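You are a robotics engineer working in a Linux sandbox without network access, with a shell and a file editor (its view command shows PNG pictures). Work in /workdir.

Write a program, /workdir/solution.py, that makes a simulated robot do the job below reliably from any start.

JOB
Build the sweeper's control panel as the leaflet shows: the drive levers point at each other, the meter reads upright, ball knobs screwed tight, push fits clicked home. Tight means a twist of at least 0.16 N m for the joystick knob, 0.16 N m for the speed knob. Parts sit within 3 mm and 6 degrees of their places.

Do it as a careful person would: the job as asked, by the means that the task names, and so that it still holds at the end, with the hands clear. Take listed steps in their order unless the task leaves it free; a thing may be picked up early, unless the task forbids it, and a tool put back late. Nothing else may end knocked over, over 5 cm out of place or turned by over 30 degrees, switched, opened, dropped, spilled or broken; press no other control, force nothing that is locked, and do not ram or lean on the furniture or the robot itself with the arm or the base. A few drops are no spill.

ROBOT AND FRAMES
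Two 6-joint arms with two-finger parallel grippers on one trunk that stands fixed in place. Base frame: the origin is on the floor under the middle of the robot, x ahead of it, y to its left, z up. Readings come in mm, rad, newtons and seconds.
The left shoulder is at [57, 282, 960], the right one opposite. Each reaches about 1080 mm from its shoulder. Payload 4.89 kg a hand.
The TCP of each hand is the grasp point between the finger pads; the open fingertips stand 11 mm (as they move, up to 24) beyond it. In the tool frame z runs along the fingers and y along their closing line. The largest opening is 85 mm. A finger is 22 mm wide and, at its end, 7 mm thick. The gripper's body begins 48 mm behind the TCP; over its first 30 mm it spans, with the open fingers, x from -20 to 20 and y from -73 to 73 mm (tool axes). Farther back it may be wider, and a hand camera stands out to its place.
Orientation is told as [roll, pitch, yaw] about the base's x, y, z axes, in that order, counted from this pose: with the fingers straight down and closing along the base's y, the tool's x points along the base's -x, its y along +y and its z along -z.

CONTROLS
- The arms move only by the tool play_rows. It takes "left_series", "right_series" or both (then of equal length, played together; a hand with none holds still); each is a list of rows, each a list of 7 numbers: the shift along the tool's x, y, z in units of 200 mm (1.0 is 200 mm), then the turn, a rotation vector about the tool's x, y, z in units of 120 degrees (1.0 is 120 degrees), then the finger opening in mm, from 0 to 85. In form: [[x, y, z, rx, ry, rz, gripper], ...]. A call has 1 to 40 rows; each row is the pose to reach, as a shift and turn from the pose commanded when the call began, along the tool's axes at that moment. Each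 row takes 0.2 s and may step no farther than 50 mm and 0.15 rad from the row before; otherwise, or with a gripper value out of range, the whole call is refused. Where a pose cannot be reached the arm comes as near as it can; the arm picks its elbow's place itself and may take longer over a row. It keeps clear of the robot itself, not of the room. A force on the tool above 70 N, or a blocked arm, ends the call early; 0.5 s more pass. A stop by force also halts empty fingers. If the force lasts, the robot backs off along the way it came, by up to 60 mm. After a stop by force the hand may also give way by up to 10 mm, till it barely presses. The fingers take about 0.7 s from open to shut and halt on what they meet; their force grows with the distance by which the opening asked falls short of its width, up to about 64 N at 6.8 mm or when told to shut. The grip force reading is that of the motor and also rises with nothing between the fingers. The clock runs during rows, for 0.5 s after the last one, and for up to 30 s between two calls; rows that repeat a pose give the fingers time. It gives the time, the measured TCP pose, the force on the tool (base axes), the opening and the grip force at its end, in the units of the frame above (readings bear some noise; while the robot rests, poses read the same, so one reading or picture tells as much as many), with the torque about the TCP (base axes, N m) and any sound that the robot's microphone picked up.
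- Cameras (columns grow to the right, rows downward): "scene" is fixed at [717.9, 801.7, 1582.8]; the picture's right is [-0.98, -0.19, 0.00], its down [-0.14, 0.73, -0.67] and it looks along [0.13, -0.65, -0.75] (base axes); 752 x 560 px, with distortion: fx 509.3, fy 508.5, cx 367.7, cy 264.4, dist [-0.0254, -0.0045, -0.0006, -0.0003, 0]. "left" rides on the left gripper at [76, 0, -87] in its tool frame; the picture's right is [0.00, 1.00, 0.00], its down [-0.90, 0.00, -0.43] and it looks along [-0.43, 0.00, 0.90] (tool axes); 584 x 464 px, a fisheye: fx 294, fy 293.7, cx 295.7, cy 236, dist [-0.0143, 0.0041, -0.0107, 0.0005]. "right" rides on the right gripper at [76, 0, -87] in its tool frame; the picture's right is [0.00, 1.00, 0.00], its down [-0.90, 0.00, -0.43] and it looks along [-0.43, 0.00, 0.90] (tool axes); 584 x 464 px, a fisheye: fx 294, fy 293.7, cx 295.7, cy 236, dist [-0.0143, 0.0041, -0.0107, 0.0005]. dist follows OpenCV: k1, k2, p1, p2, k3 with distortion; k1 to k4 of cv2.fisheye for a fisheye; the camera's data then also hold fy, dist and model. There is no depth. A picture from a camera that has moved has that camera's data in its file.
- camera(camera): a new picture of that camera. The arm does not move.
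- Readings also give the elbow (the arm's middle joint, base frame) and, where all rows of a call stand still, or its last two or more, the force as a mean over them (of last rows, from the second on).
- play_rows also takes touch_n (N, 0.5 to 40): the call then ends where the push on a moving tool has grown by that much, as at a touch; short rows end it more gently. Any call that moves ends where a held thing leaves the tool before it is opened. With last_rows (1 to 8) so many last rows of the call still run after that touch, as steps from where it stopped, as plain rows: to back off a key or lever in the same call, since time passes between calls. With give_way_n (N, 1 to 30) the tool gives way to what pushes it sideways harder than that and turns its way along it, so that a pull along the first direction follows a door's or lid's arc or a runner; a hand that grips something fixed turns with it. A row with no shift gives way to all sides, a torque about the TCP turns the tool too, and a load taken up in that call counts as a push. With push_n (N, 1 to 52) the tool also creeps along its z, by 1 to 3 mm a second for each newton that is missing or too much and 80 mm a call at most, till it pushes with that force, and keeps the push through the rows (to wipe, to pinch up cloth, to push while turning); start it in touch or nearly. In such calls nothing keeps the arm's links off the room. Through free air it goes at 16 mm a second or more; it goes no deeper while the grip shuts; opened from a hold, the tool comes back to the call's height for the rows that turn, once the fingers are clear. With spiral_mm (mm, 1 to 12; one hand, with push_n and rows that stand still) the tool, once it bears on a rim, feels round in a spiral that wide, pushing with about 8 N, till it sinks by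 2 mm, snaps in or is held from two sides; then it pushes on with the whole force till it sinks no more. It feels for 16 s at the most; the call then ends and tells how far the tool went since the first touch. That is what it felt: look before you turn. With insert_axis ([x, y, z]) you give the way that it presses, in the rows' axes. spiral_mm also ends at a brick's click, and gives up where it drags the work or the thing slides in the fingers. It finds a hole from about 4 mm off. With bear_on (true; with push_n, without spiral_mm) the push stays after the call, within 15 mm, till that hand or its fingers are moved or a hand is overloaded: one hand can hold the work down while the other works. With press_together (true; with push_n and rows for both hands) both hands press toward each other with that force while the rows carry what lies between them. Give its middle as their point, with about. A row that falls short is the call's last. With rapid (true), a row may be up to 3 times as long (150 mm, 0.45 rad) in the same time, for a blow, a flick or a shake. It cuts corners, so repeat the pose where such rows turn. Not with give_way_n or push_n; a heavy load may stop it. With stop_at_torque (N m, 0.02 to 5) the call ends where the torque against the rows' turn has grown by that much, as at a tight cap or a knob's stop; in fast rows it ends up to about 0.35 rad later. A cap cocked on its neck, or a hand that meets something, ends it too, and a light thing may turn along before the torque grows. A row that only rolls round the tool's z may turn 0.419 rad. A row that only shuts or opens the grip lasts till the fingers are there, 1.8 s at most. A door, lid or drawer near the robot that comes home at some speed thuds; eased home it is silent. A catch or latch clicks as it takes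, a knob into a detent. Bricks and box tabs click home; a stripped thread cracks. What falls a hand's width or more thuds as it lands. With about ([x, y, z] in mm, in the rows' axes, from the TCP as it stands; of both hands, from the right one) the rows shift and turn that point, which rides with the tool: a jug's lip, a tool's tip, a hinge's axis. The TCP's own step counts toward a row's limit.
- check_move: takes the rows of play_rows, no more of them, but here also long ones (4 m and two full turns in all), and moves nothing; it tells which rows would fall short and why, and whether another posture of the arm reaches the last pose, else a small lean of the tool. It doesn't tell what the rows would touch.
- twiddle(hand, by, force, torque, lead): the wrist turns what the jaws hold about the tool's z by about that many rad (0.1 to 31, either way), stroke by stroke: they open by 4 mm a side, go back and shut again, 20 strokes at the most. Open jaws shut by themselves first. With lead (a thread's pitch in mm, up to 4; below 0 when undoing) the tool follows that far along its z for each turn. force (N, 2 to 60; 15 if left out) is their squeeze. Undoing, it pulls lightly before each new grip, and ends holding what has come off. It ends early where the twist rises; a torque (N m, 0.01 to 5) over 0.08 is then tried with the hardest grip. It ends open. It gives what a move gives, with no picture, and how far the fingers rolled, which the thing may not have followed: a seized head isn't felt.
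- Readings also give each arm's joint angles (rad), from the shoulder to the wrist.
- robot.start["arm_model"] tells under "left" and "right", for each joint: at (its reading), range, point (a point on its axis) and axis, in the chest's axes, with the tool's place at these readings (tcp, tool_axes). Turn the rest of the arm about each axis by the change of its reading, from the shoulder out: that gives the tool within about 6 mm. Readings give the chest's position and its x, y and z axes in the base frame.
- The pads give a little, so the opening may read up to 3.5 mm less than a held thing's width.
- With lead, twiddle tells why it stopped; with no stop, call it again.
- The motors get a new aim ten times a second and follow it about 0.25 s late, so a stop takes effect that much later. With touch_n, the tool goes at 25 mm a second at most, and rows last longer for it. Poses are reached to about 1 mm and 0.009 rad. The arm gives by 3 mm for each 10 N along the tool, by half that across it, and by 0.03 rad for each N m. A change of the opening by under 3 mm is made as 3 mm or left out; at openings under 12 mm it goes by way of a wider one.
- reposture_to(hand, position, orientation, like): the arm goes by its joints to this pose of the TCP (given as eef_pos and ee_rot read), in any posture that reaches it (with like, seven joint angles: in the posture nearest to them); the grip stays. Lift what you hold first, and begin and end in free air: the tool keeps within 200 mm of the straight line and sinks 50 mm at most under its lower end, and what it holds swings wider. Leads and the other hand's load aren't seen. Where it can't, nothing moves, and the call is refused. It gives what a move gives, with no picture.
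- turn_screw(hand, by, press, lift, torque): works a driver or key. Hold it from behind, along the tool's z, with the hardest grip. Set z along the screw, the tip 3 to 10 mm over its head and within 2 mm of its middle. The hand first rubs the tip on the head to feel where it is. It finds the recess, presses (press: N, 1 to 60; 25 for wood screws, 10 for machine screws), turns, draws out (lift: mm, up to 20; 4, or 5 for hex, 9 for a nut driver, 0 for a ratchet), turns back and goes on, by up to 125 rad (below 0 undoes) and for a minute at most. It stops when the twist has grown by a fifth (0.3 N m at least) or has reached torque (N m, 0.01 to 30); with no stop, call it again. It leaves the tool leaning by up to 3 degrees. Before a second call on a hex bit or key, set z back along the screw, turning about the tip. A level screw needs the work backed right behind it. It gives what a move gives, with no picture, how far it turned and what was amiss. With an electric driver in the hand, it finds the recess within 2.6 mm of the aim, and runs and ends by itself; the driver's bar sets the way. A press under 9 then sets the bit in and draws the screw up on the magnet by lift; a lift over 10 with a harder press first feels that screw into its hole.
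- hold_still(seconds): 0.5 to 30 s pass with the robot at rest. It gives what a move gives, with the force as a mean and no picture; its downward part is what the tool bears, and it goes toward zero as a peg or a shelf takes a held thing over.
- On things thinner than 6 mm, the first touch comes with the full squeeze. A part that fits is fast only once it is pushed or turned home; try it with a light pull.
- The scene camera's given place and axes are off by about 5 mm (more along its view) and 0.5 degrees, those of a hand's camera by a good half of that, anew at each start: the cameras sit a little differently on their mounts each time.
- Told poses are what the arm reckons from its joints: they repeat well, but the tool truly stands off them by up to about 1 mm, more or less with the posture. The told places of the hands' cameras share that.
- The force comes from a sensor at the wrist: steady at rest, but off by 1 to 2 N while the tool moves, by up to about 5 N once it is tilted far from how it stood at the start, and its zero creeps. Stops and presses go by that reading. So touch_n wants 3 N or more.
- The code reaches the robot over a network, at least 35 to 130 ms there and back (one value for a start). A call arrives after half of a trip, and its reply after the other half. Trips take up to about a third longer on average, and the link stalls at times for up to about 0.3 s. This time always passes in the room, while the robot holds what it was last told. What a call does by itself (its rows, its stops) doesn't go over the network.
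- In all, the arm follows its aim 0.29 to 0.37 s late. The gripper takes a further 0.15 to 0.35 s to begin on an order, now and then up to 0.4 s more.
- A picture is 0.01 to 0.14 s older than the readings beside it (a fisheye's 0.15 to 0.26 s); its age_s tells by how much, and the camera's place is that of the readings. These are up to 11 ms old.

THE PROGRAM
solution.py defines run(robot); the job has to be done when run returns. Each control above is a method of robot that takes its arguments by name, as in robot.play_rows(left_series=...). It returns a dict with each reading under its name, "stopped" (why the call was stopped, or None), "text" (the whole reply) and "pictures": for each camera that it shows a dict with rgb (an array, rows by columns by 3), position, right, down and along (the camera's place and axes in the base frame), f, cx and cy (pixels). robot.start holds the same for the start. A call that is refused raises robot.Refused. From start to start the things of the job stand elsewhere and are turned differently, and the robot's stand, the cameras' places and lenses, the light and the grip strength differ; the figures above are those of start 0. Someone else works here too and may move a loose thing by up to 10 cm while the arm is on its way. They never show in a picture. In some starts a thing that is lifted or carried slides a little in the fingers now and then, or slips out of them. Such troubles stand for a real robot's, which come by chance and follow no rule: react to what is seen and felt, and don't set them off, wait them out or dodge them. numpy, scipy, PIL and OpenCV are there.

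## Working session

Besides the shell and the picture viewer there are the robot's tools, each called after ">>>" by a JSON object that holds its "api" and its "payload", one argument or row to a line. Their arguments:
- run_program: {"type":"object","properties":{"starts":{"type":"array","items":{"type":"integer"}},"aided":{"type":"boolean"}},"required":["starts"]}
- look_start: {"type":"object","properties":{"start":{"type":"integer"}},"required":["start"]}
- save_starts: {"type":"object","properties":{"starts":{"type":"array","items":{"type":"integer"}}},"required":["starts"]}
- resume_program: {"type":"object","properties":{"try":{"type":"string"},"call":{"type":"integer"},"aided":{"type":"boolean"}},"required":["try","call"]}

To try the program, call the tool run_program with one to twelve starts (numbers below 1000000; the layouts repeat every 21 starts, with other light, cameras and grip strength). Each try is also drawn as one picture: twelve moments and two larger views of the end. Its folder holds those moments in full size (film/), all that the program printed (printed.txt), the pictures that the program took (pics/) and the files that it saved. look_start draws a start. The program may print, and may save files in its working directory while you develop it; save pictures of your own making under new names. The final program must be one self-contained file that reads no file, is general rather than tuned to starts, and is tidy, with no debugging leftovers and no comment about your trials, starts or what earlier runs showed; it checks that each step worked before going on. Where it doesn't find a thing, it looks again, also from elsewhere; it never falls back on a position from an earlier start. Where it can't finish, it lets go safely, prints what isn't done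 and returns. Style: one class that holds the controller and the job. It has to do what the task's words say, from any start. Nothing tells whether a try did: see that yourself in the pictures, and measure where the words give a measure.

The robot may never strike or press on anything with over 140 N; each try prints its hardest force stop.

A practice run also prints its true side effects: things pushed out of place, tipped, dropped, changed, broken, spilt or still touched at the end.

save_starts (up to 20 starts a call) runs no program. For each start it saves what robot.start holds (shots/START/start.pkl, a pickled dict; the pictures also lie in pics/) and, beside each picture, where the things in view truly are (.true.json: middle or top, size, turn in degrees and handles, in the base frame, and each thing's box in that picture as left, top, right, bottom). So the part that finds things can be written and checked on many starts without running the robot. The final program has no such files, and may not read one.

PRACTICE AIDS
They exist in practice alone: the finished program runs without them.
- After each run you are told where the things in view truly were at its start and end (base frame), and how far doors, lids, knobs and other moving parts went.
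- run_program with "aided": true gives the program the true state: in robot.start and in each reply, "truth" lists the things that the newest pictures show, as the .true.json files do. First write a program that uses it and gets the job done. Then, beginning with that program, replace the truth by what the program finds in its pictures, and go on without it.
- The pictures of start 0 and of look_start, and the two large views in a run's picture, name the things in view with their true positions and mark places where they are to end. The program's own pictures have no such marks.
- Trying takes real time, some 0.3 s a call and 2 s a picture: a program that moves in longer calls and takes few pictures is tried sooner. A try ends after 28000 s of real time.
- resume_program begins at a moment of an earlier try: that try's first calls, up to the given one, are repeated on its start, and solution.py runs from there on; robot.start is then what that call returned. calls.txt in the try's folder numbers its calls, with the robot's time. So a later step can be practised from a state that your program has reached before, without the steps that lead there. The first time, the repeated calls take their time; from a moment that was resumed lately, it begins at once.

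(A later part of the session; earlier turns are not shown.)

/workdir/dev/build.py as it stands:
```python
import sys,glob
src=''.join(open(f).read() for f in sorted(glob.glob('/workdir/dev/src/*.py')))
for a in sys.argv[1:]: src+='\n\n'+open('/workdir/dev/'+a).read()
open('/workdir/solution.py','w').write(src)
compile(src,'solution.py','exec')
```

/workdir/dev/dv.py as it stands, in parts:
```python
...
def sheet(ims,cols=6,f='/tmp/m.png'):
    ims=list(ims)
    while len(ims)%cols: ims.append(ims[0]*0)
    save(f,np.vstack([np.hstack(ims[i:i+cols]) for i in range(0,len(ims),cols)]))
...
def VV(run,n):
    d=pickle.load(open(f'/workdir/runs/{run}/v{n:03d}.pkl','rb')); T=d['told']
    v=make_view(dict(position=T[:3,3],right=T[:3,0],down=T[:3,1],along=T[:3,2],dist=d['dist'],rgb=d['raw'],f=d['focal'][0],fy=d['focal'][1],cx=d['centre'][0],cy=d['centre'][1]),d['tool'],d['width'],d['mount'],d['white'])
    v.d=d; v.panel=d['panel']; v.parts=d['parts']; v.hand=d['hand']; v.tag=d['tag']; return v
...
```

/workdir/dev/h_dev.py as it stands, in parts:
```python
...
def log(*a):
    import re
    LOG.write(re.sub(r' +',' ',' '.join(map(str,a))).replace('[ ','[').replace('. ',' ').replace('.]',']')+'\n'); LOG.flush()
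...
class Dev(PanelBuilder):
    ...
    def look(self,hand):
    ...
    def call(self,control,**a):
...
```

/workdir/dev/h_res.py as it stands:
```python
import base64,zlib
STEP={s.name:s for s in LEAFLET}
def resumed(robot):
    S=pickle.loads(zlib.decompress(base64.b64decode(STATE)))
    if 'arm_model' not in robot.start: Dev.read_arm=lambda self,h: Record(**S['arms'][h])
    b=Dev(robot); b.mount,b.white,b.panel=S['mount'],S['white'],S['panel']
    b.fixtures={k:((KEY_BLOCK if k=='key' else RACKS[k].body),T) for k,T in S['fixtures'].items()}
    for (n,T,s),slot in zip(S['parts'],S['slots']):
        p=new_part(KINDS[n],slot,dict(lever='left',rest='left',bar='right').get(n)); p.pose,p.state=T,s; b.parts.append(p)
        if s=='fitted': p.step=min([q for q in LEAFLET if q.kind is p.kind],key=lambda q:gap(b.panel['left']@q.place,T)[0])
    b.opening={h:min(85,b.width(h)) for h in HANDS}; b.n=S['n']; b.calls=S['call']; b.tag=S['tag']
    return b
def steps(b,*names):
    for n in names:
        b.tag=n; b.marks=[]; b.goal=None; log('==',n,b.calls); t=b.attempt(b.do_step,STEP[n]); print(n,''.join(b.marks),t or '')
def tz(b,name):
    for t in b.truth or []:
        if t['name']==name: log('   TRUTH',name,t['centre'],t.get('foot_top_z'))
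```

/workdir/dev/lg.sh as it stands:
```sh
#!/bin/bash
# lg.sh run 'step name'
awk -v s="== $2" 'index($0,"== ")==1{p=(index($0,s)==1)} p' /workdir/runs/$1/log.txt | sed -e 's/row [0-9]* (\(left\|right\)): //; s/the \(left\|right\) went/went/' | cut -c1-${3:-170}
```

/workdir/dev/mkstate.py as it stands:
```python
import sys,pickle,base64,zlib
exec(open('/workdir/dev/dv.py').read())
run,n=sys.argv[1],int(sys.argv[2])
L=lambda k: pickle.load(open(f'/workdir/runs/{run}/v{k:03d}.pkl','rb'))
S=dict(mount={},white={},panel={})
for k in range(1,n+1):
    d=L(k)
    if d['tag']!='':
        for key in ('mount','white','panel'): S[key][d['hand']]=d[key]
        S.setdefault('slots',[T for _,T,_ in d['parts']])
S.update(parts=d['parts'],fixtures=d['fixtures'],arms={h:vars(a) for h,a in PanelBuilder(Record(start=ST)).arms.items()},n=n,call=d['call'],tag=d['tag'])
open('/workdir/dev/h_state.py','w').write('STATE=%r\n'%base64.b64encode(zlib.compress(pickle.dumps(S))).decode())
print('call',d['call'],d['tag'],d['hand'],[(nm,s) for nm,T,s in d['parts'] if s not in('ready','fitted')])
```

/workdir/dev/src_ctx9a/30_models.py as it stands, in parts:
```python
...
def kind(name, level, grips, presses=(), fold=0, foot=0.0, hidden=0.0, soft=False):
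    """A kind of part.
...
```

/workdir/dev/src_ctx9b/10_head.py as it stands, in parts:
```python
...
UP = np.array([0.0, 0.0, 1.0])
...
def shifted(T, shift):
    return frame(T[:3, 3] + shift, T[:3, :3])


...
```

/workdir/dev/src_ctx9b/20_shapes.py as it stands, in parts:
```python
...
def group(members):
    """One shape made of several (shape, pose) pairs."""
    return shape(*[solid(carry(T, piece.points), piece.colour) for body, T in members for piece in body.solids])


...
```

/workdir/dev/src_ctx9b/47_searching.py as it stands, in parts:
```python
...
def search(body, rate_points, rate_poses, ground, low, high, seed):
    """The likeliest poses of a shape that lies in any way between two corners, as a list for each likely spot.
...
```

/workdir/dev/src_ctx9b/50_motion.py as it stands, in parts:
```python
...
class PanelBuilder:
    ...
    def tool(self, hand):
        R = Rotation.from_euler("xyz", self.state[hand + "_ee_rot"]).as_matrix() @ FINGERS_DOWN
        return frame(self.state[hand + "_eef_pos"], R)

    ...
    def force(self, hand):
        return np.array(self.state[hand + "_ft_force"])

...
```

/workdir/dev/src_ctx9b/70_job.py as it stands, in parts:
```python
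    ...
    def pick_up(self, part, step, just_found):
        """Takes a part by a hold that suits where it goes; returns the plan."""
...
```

```bash
cd /workdir; dev/lg.sh 025_start104 'front grab bar' 210; echo; dev/lg.sh 025_start105 'back grab bar' 200 | head -40;  dev/lg.sh 025_start105 'front grab bar' 200 | head -40
```

```text
== front grab bar 463 1363
 plan right part [1107.5 -232.3 756 -89.1 0 ] tool [1101.5 -232.4 880.8] z [7.1 0.1 -7.1] w20 pt(0, 0, 118.7) -> GOAL [710.3 11.8 763 -94 0 ] depth 27 cost 21 cpu 0.6
 measure v99 d=[-1.5 -0.1 0 0.6 0 -0.1] n315 s 0.93 a 0.90 
 [472 1378s] play touch=20 [1099.8 -231.2 906.2] F [2.3 -2.3 -4.5] w 11.2 g 0.0 the held thing left the tool
 TROUBLE advance Trouble('it slipped out of the fingers')
 seek 474
 lying v[100, 101, 102] at [1107.2 -230.4 790 ] reach 306: [1104.6 -231.3 756.7 -89.4 8.2] mid [1113.8 -231.2 820.6] merit 0.88 s 0.85 n542 cpu 24
 found [1104.6 -231.3 756.7 -89.4 8.2]
 plan right part [1104.6 -231.3 756.7 -89.4 8.2] tool [1114.8 -231.2 879.4] z [7.9 0.1 -6.2] w20 pt(0, 0, 118.7) -> GOAL [710.3 11.8 763 -94 0 ] depth 27 cost 26 cpu 0.3
 measure v103 d=[-0.6 1.3 0.1 0.9 0.2 0.3] n330 s 0.88 a 0.92 
 inhand v104 d=[1 0 -0.3 0.1 -0.2 -1.1] n142 s 0.93 w 21.1 tilt 60 views 1
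 inhand v105 d=[1.2 0.8 -0.4 0.4 -0.4 -1.5] n194 s 0.93 w 21.1 tilt 60 views 2
 panel d=[-0.5 -0.1 0 ] yaw -0.1 n164 s 0.35
 [494 1446s] play touch=5 [-0.8 -0.4 21.5 0.1 0.2 0.1] F [2.8 -2.2 -8.8] w 21.1 g 44.1 touch
 [497 1450s] play [-0.7 0.4 -1.9 0.9 0.4 -0 ] F [-3.8 -3.9 16.4] w 21.1 g 44.3 heard: snap
 push (46, 1.0) 16

== back grab bar 339 1023
 plan right part [1046.3 -191.3 756 -86.5 0 ] tool [1045.8 -241.4 882.5] z [4.2 0.3 -9.1] w20 pt(50, 0, 118.7) -> GOAL [918.4 44.8 763 -86.8 0 ] depth 27 cost 24 cpu 1.4
 measure v61 d=[0.3 0.3 0 0.3 -0.2 -0.1] n231 s 0.91 a 0.97 
 inhand v62 d=[-0.9 0.3 0.7 0.1 0.2 0.1] n170 s 0.73 w 21.1 tilt 25 views 1
 inhand v63 d=[-0.8 0.1 0.7 0 0.3 0.2] n311 s 0.78 w 21.1 tilt 25 views 2
 [355 1063s] play touch=5 [0.2 0.5 23.2 0.1 -0.1 -0.1] F [-0.9 0 -3.7] w 21.1 g 51.3 touch
 [356 1065s] play touch=9 [-0 0.5 1 0.3 0.1 0 ] F [-1.9 0.6 0.3] w 21.1 g 51.5 touch
 [358 1068s] play [-0.4 0.5 0.1 0.6 0.3 0.2] F [-9.6 -1.5 17.6] w 21.1 g 52.1 heard: snap
 push (46, 1.0) 18
== front grab bar 361 1074
 plan right part [1116.2 -187 756 -86.5 0 ] tool [1112.7 -237.3 880.2] z [7.6 0.5 -6.4] w20 pt(50, 0, 118.7) -> GOAL [748.7 35.4 763 -86.8 0 ] depth 27 cost 33 cpu 0.6
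 measure v64 d=[-1.1 0.1 0 0.3 0.1 0.1] n266 s 0.90 a 0.96 
 [369 1088s] play touch=20 [1112 -236.7 902.5] F [-1.9 1.8 -0.9] w 11.2 g 0.0 the held thing left the tool
 TROUBLE advance Trouble('it slipped out of the fingers')
 seek 371
 lying v[65, 66, 67] at [1116.1 -186.6 790 ] reach 306: [1118.4 -186.4 756.3 -85.6 7.2] mid [1126.5 -186.1 820.4] merit 0.80 s 0.82 n511 cpu 45
 found [1118.4 -186.4 756.3 -85.6 7.2]
 plan right part [1118.4 -186.4 756.3 -85.6 7.2] tool [1124.8 -236.6 881.6] z [8.4 0.7 -5.3] w20 pt(50, 0, 118.7) -> GOAL [748.7 35.4 763 -86.8 0 ] depth 27 cost 46 cpu 0.7
 measure v68 d=[-0.2 0.1 0 -0.1 -0.2 -0.4] n278 s 0.87 a 0.98 
 inhand v69 d=[-0.5 0.1 0.3 0.2 0.1 0.2] n141 s 0.76 w 21.1 tilt 65 views 1
 inhand v70 d=[-0.5 0.3 0.3 0.2 0.2 0.2] n207 s 0.81 w 21.1 tilt 65 views 2
 [391 1164s] play touch=5 [0.6 0.1 23.4 0 -0.2 -0.1] F [-1.9 2.6 -4.2] w 21.1 g 50.7 touch
 [393 1167s] play touch=8 [0.4 0.5 -0.3 0.6 0.2 -0.1] F [-2 2.4 -0.3] w 21.1 g 50.7 touch
 [395 1170s] play [0.3 1.4 -1.4 1.1 0.2 0 ] F [-11.1 -0.6 10.3] w 21.1 g 51.6 heard: snap
 push (46, 1.0) 10
```

```bash
cd /workdir; dev/lg.sh 025_start101 'speed knob' 200
```

```text
== speed knob 210 418
 plan right part [854.2 -425.7 750 -90 0 ] tool [854.2 -425.7 778.5] z [0 0 -10] w29 pt(0, 0, 12.5) -> GOAL [901 -155.8 830 -73.2 0 ] depth 12 cost 1 cpu 0.1
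 measure v40 d=[-0.1 0.1 0 0 0 0 ] n56 s 0.98 a 1.00 
 [217 436s] play [861.7 -381.4 903.8] F [0.3 -0.2 0.2] w 19.9 g 0.1 heard: thud | the held thing left the tool
 TROUBLE advance Trouble('it slipped out of the fingers')
 seek 219
 lying v[41, 42, 43] at [861.9 -381.4 790 ] reach 175: [983.8 -524.8 777.1 19.6 180 ] mid [983.8 -524.8 763.5] merit 0.94 s 0.93 n41 cpu 7
 lying v[44, 45, 46, 47] at [983.8 -524.8 763.5] reach 30: [984.1 -524.9 776.9 59.9 179.9] mid [984.1 -524.9 763.4] merit 1.03 s 0.92 n194 cpu 9
 found [984.1 -524.9 751.9 0 0 ]
 plan right part [984.1 -524.9 751.9 0 0 ] tool [983.3 -524.1 780.4] z [0.5 -0.5 -10 ] w29 pt(0, 0, 12.5) -> GOAL [901 -155.8 830 31.8 0 ] depth 12 cost 6 cpu 0.1
 measure v48 d=[0.4 -0.2 0 0 0 0 ] n56 s 0.98 a 1.00 
 inhand v49 d=[-0.3 0.2 -0.3 -0 -0 -0 ] n45 s 0.82 w 29.3 tilt 4 views 1
 [245 508s] play touch=5 [0.9 0 13.4 0.1 -0.1 -0.2] F [0 0.1 1.2] w 29.3 g 45.6 touch
 [246 509s] play touch=9 [1 0.1 13.4 0 -0.2 0 ] F [-0.2 0.6 1.8] w 29.3 g 45.0 touch
 [247 527s] play push_=10 spira=4 [0.6 -0.2 13.5 -0.6 -0.1 -0.4] F [2.9 -4.1 9.4] w 29.3 g 45.2 went: [-0.3, -0.2, 0.0]
 [248 528s] play touch=9 [0.4 0.9 13.3 -0.5 -0 -0.1] F [0.5 -0.1 1.3] w 29.3 g 45.2 touch
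 [249 544s] play push_=10 spira=6 [-7 6.7 -1.1 -0.4 0.6 -0.7] F [0.2 0.5 2 ] w 29.3 g 44.5 went: [-8.9, 0.8, -14.1] | sank
 [251 567s] twid by=31 force=25 torqu=0.26 lead=1.25 [1.1 -0.1 1.1 -2.7 4.3 49.3] F [0.6 -0.6 1 ] w 5.5 g 44.5 fingers rolled: 2.269 | strokes: 2 | stopped: the grip shut on nothing
 after v50 d=[-0.3 0.2 -2.7 -0 0 -0 ] n55 s 0.13 
 TROUBLE advance Trouble('it does not sit in its place')
 seek 256
 lying v[51, 52, 53] at [901.2 -155.8 790 ] reach 175: [918.8 -114 817 179.4 180 ] mid [918.8 -114 803.4] merit 0.83 s 0.79 n110 cpu 9
 lying v[54, 55, 56, 57] at [918.8 -114 803.4] reach 30: [918.8 -114.4 816.8 -89.8 180 ] mid [918.8 -114.5 803.3] merit 1.01 s 0.93 n181 cpu 12
 found [919.5 -114.2 816.8 -139.3 176.5]
 plan right part [919.5 -114.2 816.8 -139.3 176.5] tool [915.4 -120.3 822.9] z [1.7 3 -9.4] w29 pt(0, 0, 12.5) -> via [740.4 -138 807.2 173.9 120 ] depth 8 cost 64 cpu 10.7
 measure v58 d=[0 -0.1 -0 0 0 -0.1] n45 s 0.73 a 0.78 
 inhand v59 d=[-0.1 -0.2 -0.1 -0 -0 0 ] n41 s 0.43 w 29.3 tilt 38 views 1
 [281 653s] play touch=5 [-1.1 -0.5 0.3 0.1 0.1 -0 ] F [0 0.5 1.2] w 29.3 g 45.0 touch
 [282 655s] play touch=8 [-1.1 -0.6 0.3 0.1 0.1 -0 ] F [-0.8 0.7 1.7] w 29.3 g 44.7 touch
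 seek 284
 lying v[60, 61, 62] at [730 -143.4 790 ] reach 175: [730.1 -156.9 797.3 -3.1 78.5] mid [730.6 -143.6 800 ] merit 0.56 s 0.59 n120 cpu 12
 lying v[63, 64, 65, 66] at [730.6 -143.6 800 ] reach 30: [743.4 -145.3 797.8 93.5 81 ] mid [730 -144.4 799.9] merit 0.68 s 0.70 n207 cpu 12
 found [739.9 -139.8 807.2 -110.9 126.7]
 plan right part [739.9 -139.8 807.2 -110.9 126.7] tool [734.5 -143.5 820.3] z [-1.7 -0.4 -9.8] w29 pt(0, 0, 12.5) -> via [746.8 -248.9 801 -99.6 90 ] depth 8 cost 45 cpu 37.7
 measure v67 d=[0.1 0 0.1 -0.2 -0.1 0.1] n56 s 0.94 a 1.00 
 inhand v68 d=[0 -0.5 -0.2 -0 0 -0 ] n42 s 0.52 w 29.3 tilt 47 views 1
 [309 763s] play touch=5 [-0.4 -1.8 -0.3 0 0.2 0.2] F [-1.4 -0.9 -0.1] w 29.3 g 45.1 touch
 [310 764s] play touch=8 [-0.5 -2.1 -0.4 -0 0.1 0.1] F [-0.8 -0.9 0.2] w 29.3 g 45.0 touch
 seek 312
 lying v[69, 70, 71] at [733.4 -246.7 790 ] reach 175: [745.1 -253.3 796.2 76.8 73.1] mid [733.3 -247.8 800.1] merit 0.74 s 0.76 n116 cpu 10
 lying v[72, 73, 74, 75] at [733.3 -247.8 800.1] reach 30: [745.4 -253.3 797.1 74.1 77.7] mid [733.3 -247.8 800 ] merit 0.75 s 0.76 n204 cpu 12
 found [734.2 -248.2 787.3 0 0 ]
 plan right part [734.2 -248.2 787.3 0 0 ] tool [734.2 -248.2 815.8] z [0 0 -10] w29 pt(0, 0, 12.5) -> GOAL [901 -155.8 830 1.8 0 ] depth 12 cost 12 cpu 1.6
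 measure v76 d=[0.2 -0.1 0 0 0 0 ] n56 s 0.96 a 1.00 
 inhand v77 d=[0.2 -0.4 -0.2 -0 0 0 ] n43 s 0.70 w 29.3 tilt 0 views 1
 [339 852s] play touch=5 [0.3 0.1 13.9 0.1 0.2 -0 ] F [0.5 -0.2 1.8] w 29.3 g 45.1 touch
 [340 853s] play touch=9 [0.3 0.1 13.9 0.1 0.2 -0 ] F [0.5 -0.2 1.2] w 29.3 g 44.8 touch
 [341 871s] play push_=10 spira=4 [-8.7 4.5 10.7 0.1 -0.1 -1.5] F [-3.6 0.6 9.1] w 29.3 g 45.6 went: [-9.0, 4.1, -3.1]
 [342 872s] play touch=9 [-8.8 4.7 10.6 0.1 -0 -1.5] F [-2.4 1.3 2.9] w 29.3 g 45.4 touch
 [343 879s] play push_=10 spira=6 [-13.5 3.3 -3.5 -0.9 -0.7 -2.7] F [-1.5 -0.6 1.4] w 29.3 g 44.7 went: [-5.1, -0.9, -14.1] | sank
 [345 900s] twid by=31 force=25 torqu=0.26 lead=1.25 [-3.5 3.5 -0.9 -0.2 -0.9 -50.3] F [-0.4 -0.6 0.9] w 5.5 g 44.2 fingers rolled: 1.693 | strokes: 2 | stopped: the grip shut on nothing
 after v78 d=[0.2 0.5 -3.9 0 -0 0.1] n54 s 0.02 
 TROUBLE advance Trouble('it does not sit in its place')
 seek 350
 lying v[79, 80, 81] at [901.1 -155.9 790 ] reach 175: [903.9 -81.7 791.5 170 62.6] mid [898.3 -92.3 797.7] merit 0.71 s 0.72 n100 cpu 12
 lying v[82, 83, 84, 85] at [898.3 -92.3 797.7] reach 30: [893.6 -100.9 791.4 -40.1 59.5] mid [899.1 -90.6 798.3] merit 0.69 s 0.72 n184 cpu 12
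 found [897.9 -79.2 800.6 4.3 103.2]
 plan right part [897.9 -79.2 800.6 4.3 103.2] tool [898.6 -91.4 818 ] z [0 0 -10] w29 pt(0, 0, 12.5) -> via [737.6 -134.5 794.7 -41.9 60.1] depth 8 cost 39 cpu 12.0
 measure v86 d=[0.1 0 -0 0 -0 0 ] n56 s 0.63 a 0.85 
 inhand v87 d=[0.3 0.2 -0.5 0 0 0 ] n42 s 0.51 w 29.3 tilt 43 views 1
 [375 986s] play touch=5 [0.1 -1.5 0.1 -0.2 0.1 0.1] F [-0.5 -0.3 1 ] w 29.3 g 45.8 touch
 [376 988s] play touch=8 [0.3 -1.7 0.2 -0.2 0.1 0.2] F [-0.8 0 1.1] w 29.3 g 44.4 touch
 seek 378
 lying v[88, 89, 90] at [730.2 -143.7 790 ] reach 175: [740.1 -150.2 794.8 74.3 68.6] mid [729 -144.2 799.8] merit 0.63 s 0.65 n115 cpu 7
 lying v[91, 92, 93, 94] at [729 -144.2 799.8] reach 30: [739.8 -151.7 796.4 64.4 74.6] mid [729.1 -144.2 800 ] merit 0.73 s 0.74 n206 cpu 9
 found [730 -144.8 787.2 0 0 ]
 plan right part [730 -144.8 787.2 0 0 ] tool [730 -144.8 815.7] z [0 0 -10] w29 pt(0, 0, 12.5) -> GOAL [901 -155.8 830 1.8 0 ] depth 12 cost 12 cpu 1.2
 measure v95 d=[-0.1 0.1 0 0 0 0 ] n56 s 0.91 a 0.99 
 inhand v96 d=[0.2 -0.1 -0.1 -0 0 -0 ] n44 s 0.45 w 28.9 tilt 0 views 1
 [405 1068s] play touch=5 [-0.8 0.4 13.6 -0.4 0 0.2] F [0.2 -0.7 1.5] w 28.9 g 45.4 touch
 [406 1069s] play touch=9 [-0.6 0.4 13.6 -0.1 -0.4 0.2] F [0.8 -0.2 1 ] w 28.9 g 45.1 touch
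 [407 1082s] play push_=10 spira=4 [-9.5 7.8 9.3 -0.1 -0.3 -1 ] F [-0.6 0.4 6.5] w 28.9 g 45.0 went: [-9.3, 7.0, -4.3]
 [408 1083s] play touch=9 [-10.5 8.3 8.4 -0.2 -0.6 -1 ] F [-0.4 0 0.7] w 28.9 g 45.0 touch
 [409 1084s] play touch=8 [-10.5 8.5 8.2 -0.1 -0.7 -1 ] F [-0.3 0.1 1 ] w 28.9 g 45.5 touch
 [410 1106s] twid by=31 force=25 torqu=0.26 lead=1.25 [-8.8 7.9 5.4 -0.1 -0.6 18.8] F [-0.3 0 -0.3] w 0.0 g 37.3 fingers rolled: 2.793 | strokes: 2 | stopped: the grip shut on nothing
 after v97 d=[-0 0.4 -2.6 0 0 0 ] n50 s 0.13 
 TROUBLE advance Trouble('it does not sit in its place')
 seek 415
 lying v[98, 99, 100] at [900.6 -156 790 ] reach 175: [906.8 -119 816.9 129.5 180 ] mid [906.8 -119 803.4] merit 0.83 s 0.76 n108 cpu 8
 lying v[101, 102, 103, 104] at [906.8 -119 803.4] reach 30: [906.9 -119.2 816.8 109.6 180 ] mid [906.9 -119.2 803.2] merit 0.76 s 0.72 n210 cpu 11
 found [907.6 -118.9 816.7 -139.3 176.5]
 plan right part [907.6 -118.9 816.7 -139.3 176.5] tool [903.5 -113.3 822.9] z [1.7 -3 -9.4] w29 pt(0, 0, 12.5) -> via [743.2 -253.3 807.2 -121.9 119.9] depth 8 cost 66 cpu 11.6
 measure v105 d=[-0 -0.1 -0 0 0 -0 ] n57 s 0.96 a 0.98 
 inhand v106 d=[0.2 0.3 0.2 -0 -0 0 ] n41 s 0.51 w 29.3 tilt 40 views 1
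 [439 1196s] play touch=5 [-0.1 0.2 0.1 0.1 0 -0.1] F [-0.9 -0.7 -0.8] w 29.3 g 45.2 touch
 [440 1197s] play touch=8 [0.2 0 0.2 0.1 0 -0.1] F [-1.3 -1 -0.8] w 29.3 g 45.0 touch
 seek 442
 lying v[107, 108, 109] at [733.7 -246.3 790 ] reach 175: [739.9 -258.6 798.2 36.2 83.5] mid [732.4 -247.4 799.7] merit 0.66 s 0.69 n119 cpu 9
 lying v[110, 111, 112, 113] at [732.4 -247.4 799.7] reach 30: [739.9 -258.8 798.7 34.8 85.8] mid [732.6 -247.4 799.7] merit 0.74 s 0.76 n204 cpu 10
 found [741 -255.7 805.9 74.8 120.3]
 plan right part [741 -255.7 805.9 74.8 120.3] tool [729.5 -248.3 820.3] z [1.7 -0 -9.8] w29 pt(0, 0, 12.5) -> via [740.5 -100 799.6 66.2 90 ] depth 8 cost 45 cpu 24.6
 measure v114 d=[0.1 -0.2 0.3 -0.1 0.1 0.1] n56 s 0.74 a 1.00 
 inhand v115 d=[-0.2 -0.1 -0.2 0 0 0 ] n44 s 0.36 w 29.3 tilt 29 views 1
 [468 1296s] play touch=5 [-1.2 1.1 -0.2 0.2 -0.2 -0.5] F [-1 -0.1 0 ] w 29.3 g 45.0 touch
 [469 1297s] play touch=8 [-1.5 1.3 -0.1 0.1 -0.1 -0.5] F [-1.2 0 0.2] w 29.3 g 45.4 touch
 seek 471
 lying v[116, 117, 118] at [728.1 -94.5 790 ] reach 175: [737.5 -103.7 793.9 63.8 69.5] mid [727.4 -95.9 798.6] merit 0.61 s 0.62 n114 cpu 8
 lying v[119, 120, 121, 122] at [727.4 -95.9 798.6] reach 30: [738.1 -103 793.8 67 68.4] mid [727.7 -95.9 798.8] merit 0.68 s 0.69 n193 cpu 12
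 found [740 -101.1 800 84.8 97.3]
 plan right part [740 -101.1 800 84.8 97.3] tool [728.5 -96.4 818.3] z [-0 0 -10] w29 pt(0, 0, 12.5) -> via [741.8 -141.5 795.2 66.4 62.4] depth 8 cost 33 cpu 33.4
 measure v123 d=[-0.1 -0.3 0.2 0.1 -0 -0 ] n56 s 0.98 a 1.00 
 inhand v124 d=[-0.1 -0.2 -0.2 0 -0 -0 ] n42 s 0.32 w 29.3 tilt 38 views 1
 [495 1392s] play touch=5 [-1.4 0.8 0.1 0.2 -0.2 0 ] F [-1.4 -0.3 0.6] w 29.3 g 44.7 touch
 [496 1393s] play touch=8 [-1.6 0.8 0.2 0.2 -0.2 0 ] F [-0.7 0 0.3] w 29.3 g 44.9 touch
 TROUBLE do_step Trouble('it does not come into a pose to be fitted from')
## outlet:p30T!p30 cover:sp!p28 speed:THUDDROPseekspspseekviaseekviaseekspspseekviaseekspseekviaseekviaseekvia<FAILED it does not come into a pose to be fitted from>
```

```bash
cd /workdir/runs; for d in 0{09,1[0-9],20,22,24,25}_*; do [ -f $d/log.txt ] && awk -v d=$d 'index($0,"== ")==1{s=$2" "$3} /left the tool/{print d, s, $0}' $d/log.txt; done | cut -c1-170
```

```text
013_start38 joystick boot  [186 396s] play touch=5 [0.5 0.2 51.4 -0 -0.2 0.2] F [0.6 0.4 0.5] w 14.4 g 0.1 row 11 (right): the held thing left the tool
013_start40 horn button  [94 205s] play touch=12 [797.6 -14.4 843.2] F [0 -0.1 -0.3] w 23.2 g 0.1 row 5 (right): the held thing left the tool
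013_start43 joystick boot  [195 428s] play touch=5 [0.4 0.3 27 0.4 -0.2 -0.1] F [-1.1 -0.2 0.3] w 13.5 g 0.2 row 17 (right): the held thing left the tool
014_start37 joystick boot  [111 211s] play [836.1 -536.7 771.6] F [-0.8 -0.4 0.5] w 49.1 g 11.0 row 3 (right): the held thing left the tool
014_start37 joystick boot  [112 212s] play touch=20 [835.9 -536.4 780.9] F [-0.7 0.2 -0.2] w 48.3 g 0.0 row 3 (right): the held thing left the tool
014_start37 joystick boot  [126 241s] play [835.8 -535.6 771.9] F [-0.3 0.1 -0.1] w 49.1 g 3.4 row 3 (right): the held thing left the tool
014_start42 joystick boot  [115 220s] play [794.8 -562.9 771.6] F [0.1 -0.2 0 ] w 48.8 g 2.4 row 3 (right): the held thing left the tool
014_start42 joystick boot  [121 232s] play [795.2 -563.7 771.6] F [0.1 0.1 0.7] w 48.8 g 2.7 row 3 (right): the held thing left the tool
014_start42 right seal  [145 274s] play [772.1 423.3 859.7] F [-0.7 -0.1 0.3] w 0.0 g 36.9 row 6 (left): the held thing left the tool
014_start42 right seal  [163 308s] play [791.2 256.1 860.4] F [-0.6 -0.2 0.1] w 0.0 g 38.7 row 15 (left): the held thing left the tool
015_start42   [114 217s] play [793.8 -566.8 808.6] F [0.1 -0.6 1.9] w 11.6 g 0.1 row 2 (right): the held thing left the tool
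016_start0 ignition key  [289 618s] play [789 39 855.6] F [-0.9 -0.1 0.4] w 0.0 g 49.7 row 33 (right): the held thing left the tool
016_start0 brake handle  [351 758s] play [966 -407.2 905.8] F [-0.1 0 0.4] w 35.8 g 0.2 heard: thud | row 36 (right): the held thing left the tool
016_start42 meter 50  [60 120s] play [683.1 464 805.4] F [0.1 -0.3 0.6] w 48.8 g 0.0 row 4 (left): the held thing left the tool
016_start42 brake handle  [192 425s] play [881.4 -185.1 903.6] F [-0.3 -0.2 -0.3] w 36.0 g 0.1 row 25 (right): the held thing left the tool
016_start42 outlet cover  [359 800s] play [791.4 -123.3 885 ] F [0 -0.1 -0.5] w 20.8 g 0.0 row 23 (right): the held thing left the tool
016_start49 horn button  [122 250s] play [682.4 -334.9 803.8] F [-0.2 -0.4 0 ] w 17.2 g 0.1 row 4 (right): the held thing left the tool
016_start49 power outlet  [161 333s] play [810 -362.3 837.5] F [0.4 -0.2 0 ] w 24.8 g 0.1 row 4 (right): the held thing left the tool
016_start49 ignition key  [259 558s] play [753.7 5.6 876.6] F [0.4 -0.6 -0.2] w 0.0 g 41.3 row 33 (right): the held thing left the tool
016_start63 back grab  [263 570s] play touch=20 [1040.7 -191 920.2] F [0.6 -0.8 -0.7] w 10.3 g 0.1 row 9 (right): the held thing left the tool
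016_start63 joystick boot  [369 810s] play [796 -564.2 870.2] F [0.1 0.1 1 ] w 38.9 g 0.0 heard: thud | row 26 (right): the held thing left the tool
017_start50 power outlet  [138 262s] play [800.9 115.2 823.4] F [-0.6 1.1 2.9] w 20.5 g 0.1 row 3 (left): the held thing left the tool
017_start50 left seal  [199 391s] play [808.9 333.8 857.1] F [0.2 -0.3 0.3] w 0.0 g 34.6 heard: thud | row 15 (left): the held thing left the tool
017_start51 left seal  [189 360s] play [726.1 340.2 896.8] F [-0.1 0 0.4] w 0.0 g 30.5 heard: thud | row 10 (left): the held thing left the tool
017_start51 hand rest  [343 1016s] play [973.2 458 1069.5] F [0.1 0.1 0.3] w 9.1 g 0.1 heard: thud | row 11 (left): the held thing left the tool
017_start53 hand rest  [338 1000s] play touch=20 [1007.7 458.2 908.2] F [0.5 -0.9 -0.2] w 8.7 g 0.1 row 10 (left): the held thing left the tool
017_start55 power outlet  [135 259s] play [756.1 125 823.5] F [-0.4 -0.3 0.8] w 17.6 g 0.0 row 3 (left): the held thing left the tool
017_start55 joystick boot  [178 352s] play [796.9 -443.5 943 ] F [0 -0.5 -0.2] w 38.5 g 0.1 heard: thud | row 14 (right): the held thing left the tool
017_start56 hand rest  [339 1014s] play touch=20 [1024.4 403 909.2] F [0.4 0.2 -0.4] w 8.0 g 0.0 row 10 (left): the held thing left the tool
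020_start55 brake handle  [253 844s] play [797.1 46.3 924.8] F [0.2 -0.5 -0.7] w 36.1 g 0.0 heard: thud | row 36 (right): the held thing left the tool
020_start56 power outlet  [142 270s] play [770.7 100.8 823.7] F [0.8 0.1 2.8] w 21.2 g 0.0 row 3 (left): the held thing left the tool
025_start101 speed knob  [217 436s] play [861.7 -381.4 903.8] F [0.3 -0.2 0.2] w 19.9 g 0.1 heard: thud | row 9 (right): the held thing left the tool
025_start104 left seal  [197 401s] play [665.9 355 857.6] F [-1.4 0.9 0.2] w 0.0 g 38.1 row 4 (left): the held thing left the tool
025_start104 broom knob  [307 968s] play [893.5 -402.9 885.4] F [-0.5 -0.2 -0.6] w 21.8 g 0.1 heard: thud | row 11 (right): the held thing left the tool
025_start104 front grab  [472 1378s] play touch=20 [1099.8 -231.2 906.2] F [2.3 -2.3 -4.5] w 11.2 g 0.0 row 6 (right): the held thing left the tool
025_start105 front grab  [369 1088s] play touch=20 [1112 -236.7 902.5] F [-1.9 1.8 -0.9] w 11.2 g 0.0 row 6 (right): the held thing left the tool
```

```bash
cd /workdir/runs; python - <<'E'
import glob,re,collections
st=collections.defaultdict(list)
for f in sorted(glob.glob('0[12]*_start*/log.txt')):
    if f[:3] in('021','023','024','026') or f[:3]<'014': continue
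    s=None
    for l in open(f):
        if l.startswith('== '): s=' '.join(l.split()[1:3])
        m=re.search(r'spira=(\d) \[(.*?)\]',l)
        if m: st[s].append(f[:3]+'_'+f.split('start')[1].split('/')[0]+':'+m.group(1)+str([float(x) for x in m.group(2).split()[:3]]))
for k,v in st.items(): print(k,len(v),' '.join(v)[:900])
E
```

```text
ignition key 5 017_50:4[0.2, -0.2, -0.1] 017_54:4[1.3, -0.1, 0.3] 020_51:4[-0.5, -0.2, 3.3] 025_102:4[-0.4, -0.4, 0.2] 025_107:4[-0.4, -1.2, 0.2]
outlet cover 3 017_50:4[0.0, -0.6, 1.2] 017_51:4[-0.0, -1.7, 4.0] 025_101:4[0.0, -1.0, 2.8]
left seal 4 017_51:4[0.2, 0.1, 4.6] 017_52:4[0.6, -0.1, 4.4] 017_53:4[0.4, -0.6, 1.6] 020_55:4[0.3, 0.3, 4.5]
brake handle 8 017_51:4[-0.1, -0.4, -0.7] 017_52:4[1.0, -1.6, 0.4] 017_53:4[-0.2, -2.6, 2.5] 017_55:4[-0.2, -1.6, 1.0] 020_53:4[0.1, -1.4, 1.1] 025_102:4[0.2, -1.0, 0.8] 025_104:4[0.4, -1.4, 0.8] 025_105:4[0.0, -2.2, 1.7]
horn button 7 017_52:4[-1.5, -7.2, 8.9] 017_52:6[-1.3, -7.8, 9.1] 017_52:4[-0.6, -7.0, 9.0] 017_52:6[-0.6, -7.3, 8.6] 017_52:4[0.6, -6.0, 12.7] 017_52:6[0.8, -7.1, 7.9] 020_55:4[0.8, -1.2, 4.3]
right drive 7 017_53:4[0.2, -1.0, -2.6] 017_55:4[1.3, -1.1, 23.1] 017_55:6[0.8, -1.4, 15.2] 017_55:4[-0.3, -0.9, 40.4] 017_55:6[-2.4, -3.2, 20.7] 017_55:4[1.2, 0.9, 31.4] 017_55:6[2.2, 6.7, 31.1]
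left drive 2 017_53:4[4.0, 0.5, 17.0] 017_53:6[1.4, 0.3, -1.7]
speed knob 5 025_101:4[0.6, -0.2, 13.5] 025_101:6[-7.0, 6.7, -1.1] 025_101:4[-8.7, 4.5, 10.7] 025_101:6[-13.5, 3.3, -3.5] 025_101:4[-9.5, 7.8, 9.3]
right seal 4 025_106:4[0.2, -0.4, 5.7] 025_106:6[-0.6, -1.0, 5.7] 025_106:4[0.2, -1.4, 5.7] 025_106:6[0.3, -1.1, 6.1]
```

```bash
cd /workdir/dev; export OMP_NUM_THREADS=1 OPENBLAS_NUM_THREADS=1; python mkstate.py 025_start104 103
cat > h_x.py <<'E'

def run(robot):
    b=resumed(robot); b.loud=True; h='right'
    bar=[p for p in b.parts if p.kind.name=='bar' and p.state!='fitted'][0]
    slide=b.slide
    def slow(hand,T,touch=8.0):
        if b.held[hand] is None or touch!=20: return slide(hand,T,touch)
        b.call('hold_still',seconds=0.5); log('  tq',b.state[h+'_ft_torque'],b.force(h))
        A=b.tool(hand)
        for z in (3,6,10,15,20,30,45):
            slide(hand,shifted(A,UP*z),20); b.call('hold_still',seconds=0.5); log('  z',z,b.force(h),b.state[h+'_ft_torque'])
        return True
    b.slide=slow
    b.pick_up(bar,STEP['front grab bar'],True); b.look(h); b.look('left')
E
python build.py h_dev.py h_state.py h_res.py h_x.py; grep -n "" ../runs/025_start104/calls.txt | sed -n 478,490p | cut -c1-140
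```

```text
call 482 front grab bar right []
478:478 1388.0 s camera
479:479 1390.5 s play_rows
480:480 1390.6 s camera
481:481 1416.8 s play_rows
482:482 1416.8 s camera
483:483 1418.0 s play_rows
484:484 1420.7 s play_rows
485:485 1422.5 s play_rows
486:486 1425.0 s play_rows
487:487 1433.3 s play_rows
488:488 1434.8 s play_rows
489:489 1434.8 s camera
490:490 1438.6 s play_rows
```

>>> {"api": "resume_program", "payload": {
  "try": "025_start104",
  "call": 482,
  "aided": true
}}

```text
start 104: the program ran to its end; ended at 1442 s after 22 calls; force stops 0; side effects: cp bar front is still touched; picture: runs/027_start104/film.png
truly, at the start (base frame, mm): control panel middle [792.0, -30.0, 819.0], turned -94.0 degrees; drive lever middle [893.0, 457.0, 835.0], turned -97.0 degrees; lever seal middle [784.0, 485.0, 755.0], turned -69.0 degrees; drive lever middle [953.0, 449.0, 835.0], turned -97.0 degrees; lever seal middle [672.0, 371.0, 755.0], turned -115.0 degrees; joystick boot middle [819.0, -522.0, 769.0], turned -86.0 degrees; grab bar middle [1107.0, -232.0, 822.0], turned -89.0 degrees; grab bar middle [1037.0, -234.0, 822.0], turned -89.0 degrees; hand rest middle [1011.0, 432.0, 812.0], turned -97.0 degrees; battery meter middle [685.0, 466.0, 767.0], turned -60.0 degrees; light switch middle [746.0, 303.0, 768.0], turned -74.0 degrees; horn button middle [650.0, -355.0, 766.0], turned -84.0 degrees; key switch middle [701.0, -438.0, 766.0], turned -98.0 degrees; ignition key middle [657.0, -508.0, 775.0], turned -122.0 degrees; power outlet middle [741.0, -381.0, 765.0], turned -87.0 degrees; outlet cover middle [832.0, -433.0, 760.0], turned -109.0 degrees
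truly, at the end (base frame, mm): control panel middle [792.0, -30.0, 819.0], turned -94.0 degrees; drive lever middle [789.0, -70.0, 842.0], turned 86.0 degrees; lever seal middle [785.0, -129.0, 795.0], turned -94.0 degrees; drive lever middle [799.0, 81.0, 842.0], turned -94.0 degrees; lever seal middle [804.0, 140.0, 795.0], turned -94.0 degrees; joystick boot middle [769.0, -228.0, 809.0], turned -62.0 degrees; grab bar middle [1115.0, -233.0, 869.0], turned -89.0 degrees; grab bar middle [879.0, 0.0, 828.0], turned -94.0 degrees; hand rest middle [694.0, -224.0, 819.0], turned -94.0 degrees; battery meter middle [883.0, 205.0, 783.0], turned -94.0 degrees; light switch middle [803.0, 215.0, 786.0], turned -94.0 degrees; horn button middle [747.0, -62.0, 789.0], turned -58.0 degrees; key switch middle [752.0, 8.0, 784.0], turned -93.0 degrees; ignition key middle [752.0, 8.0, 806.0], turned -94.0 degrees; power outlet middle [757.0, 78.0, 784.0], turned -47.0 degrees; outlet cover middle [757.0, 78.0, 800.0], turned -73.0 degrees
```

```bash
cd /workdir; cut -c1-170 runs/027_start104/log.txt | grep -v hold; ls runs/027_start104
```

```text
 plan right part [1104.6 -231.3 756.7 -89.4 8.2] tool [1114.8 -231.2 879.4] z [7.9 0.1 -6.2] w20 pt(0, 0, 118.7) -> GOAL [710.3 11.8 763 -94 0 ] depth 27 cost 26 cpu 0.4
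 [483 1419s] play [1082.6 -231.9 904.9] F [1.8 -3 -4.7] w 36.0 g 0.1 
 measure v104 d=[-0.5 1.3 0.1 1.1 0.1 0.2] n328 s 0.87 a 0.93 
 [485 1420s] play [1081 -231.6 903.6] F [2.2 -2.5 -4.9] w 36.0 g 0.0 
 [486 1422s] play touch=8 [1113.5 -231 879.8] F [2.1 -2.9 -4.8] w 36.0 g 0.0 
 [487 1424s] play [1113.6 -231 879.9] F [2.4 -2.5 -4.4] w 21.1 g 43.4 
 tq [0.3, -0.33, 0.28] [2.3 -2.6 -4.4]
 [489 1426s] play touch=20 [1114.1 -230.6 881.7] F [2.2 -2.6 -7.9] w 21.1 g 43.8 
 z 3 [2 -3 -8.1] [0.33, -0.34, 0.29]
 [491 1428s] play touch=20 [1113.4 -230.7 886 ] F [1.8 -3 -8.2] w 21.1 g 43.4 
 z 6 [1.9 -3 -8.1] [0.34, -0.36, 0.31]
 [493 1431s] play touch=20 [1113.8 -230.9 889.5] F [2.1 -3.1 -8.1] w 21.1 g 43.9 
 z 10 [2.2 -2.9 -8.1] [0.33, -0.32, 0.28]
 [495 1433s] play touch=20 [1113.8 -231.2 894.8] F [3 -1.6 -8.5] w 21.1 g 43.7 
 z 15 [3 -1.4 -8.5] [0.46, -0.47, 0.26]
 [497 1435s] play touch=20 [1112.8 -230.4 900.7] F [2.1 -2.3 -8.2] w 21.1 g 43.9 
 z 20 [2.1 -2.4 -8 ] [0.28, -0.32, 0.22]
 [499 1438s] play touch=20 [1114 -231.6 909.6] F [2.1 -2.2 -8.3] w 21.1 g 43.5 
 z 30 [2 -2.1 -8.1] [0.26, -0.34, 0.18]
 [501 1440s] play touch=20 [1113.4 -231.5 925.8] F [2.4 -3 -8.2] w 21.1 g 43.8 
 z 45 [2.3 -3 -8.3] [0.34, -0.34, 0.28]
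calls.txt
film
film.png
fits.pkl
log.txt
pics
printed.txt
solution.py
v104.pkl
v105.pkl
v106.pkl
```

```bash
cd /workdir/dev; export OMP_NUM_THREADS=1; python - <<'E'
from dv import *
import os
ims=[cv2.resize(VV('025_start104',n).raw,(438,348)) for n in (103,104,105)]
fs=sorted(glob.glob('/workdir/runs/025_start104/film/*'))
print(fs)
for f in fs[-3:]:
    ims.append(cv2.resize(cv2.imread(f)[...,::-1],(438,348)))
sheet(ims,3)
E
sed -n 483,500p ../runs/025_start104/calls.txt; cat ../runs/025_start104/printed.txt
```

```text
['/workdir/runs/025_start104/film/00_0s.png', '/workdir/runs/025_start104/film/01_40s.png', '/workdir/runs/025_start104/film/02_75s.png', '/workdir/runs/025_start104/film/03_114s.png', '/workdir/runs/025_start104/film/04_164s.png', '/workdir/runs/025_start104/film/05_255s.png', '/workdir/runs/025_start104/film/06_410s.png', '/workdir/runs/025_start104/film/07_676s.png', '/workdir/runs/025_start104/film/08_968s.png', '/workdir/runs/025_start104/film/09_1148s.png', '/workdir/runs/025_start104/film/10_1345s.png', '/workdir/runs/025_start104/film/11_1506s.png']
483 1418.0 s play_rows
484 1420.7 s play_rows
485 1422.5 s play_rows
486 1425.0 s play_rows
487 1433.3 s play_rows
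488 1434.8 s play_rows
489 1434.8 s camera
490 1438.6 s play_rows
491 1438.7 s camera
492 1442.4 s play_rows
493 1444.1 s play_rows
494 1445.6 s play_rows
495 1447.7 s play_rows
496 1448.8 s play_rows
497 1450.2 s play_rows
498 1451.5 s play_rows
499 1454.0 s play_rows
500 1456.7 s play_rows
key switch: it is not where it was
left seal: it slipped out of the fingers
broom knob: it slipped out of the fingers
front grab bar: it slipped out of the fingers
done lock:seek!p0 seal:DROPseek brake:sp!p18 broom:THUDDROPseekviaseekvia!p40R bar:DROPseekside!p16R
```

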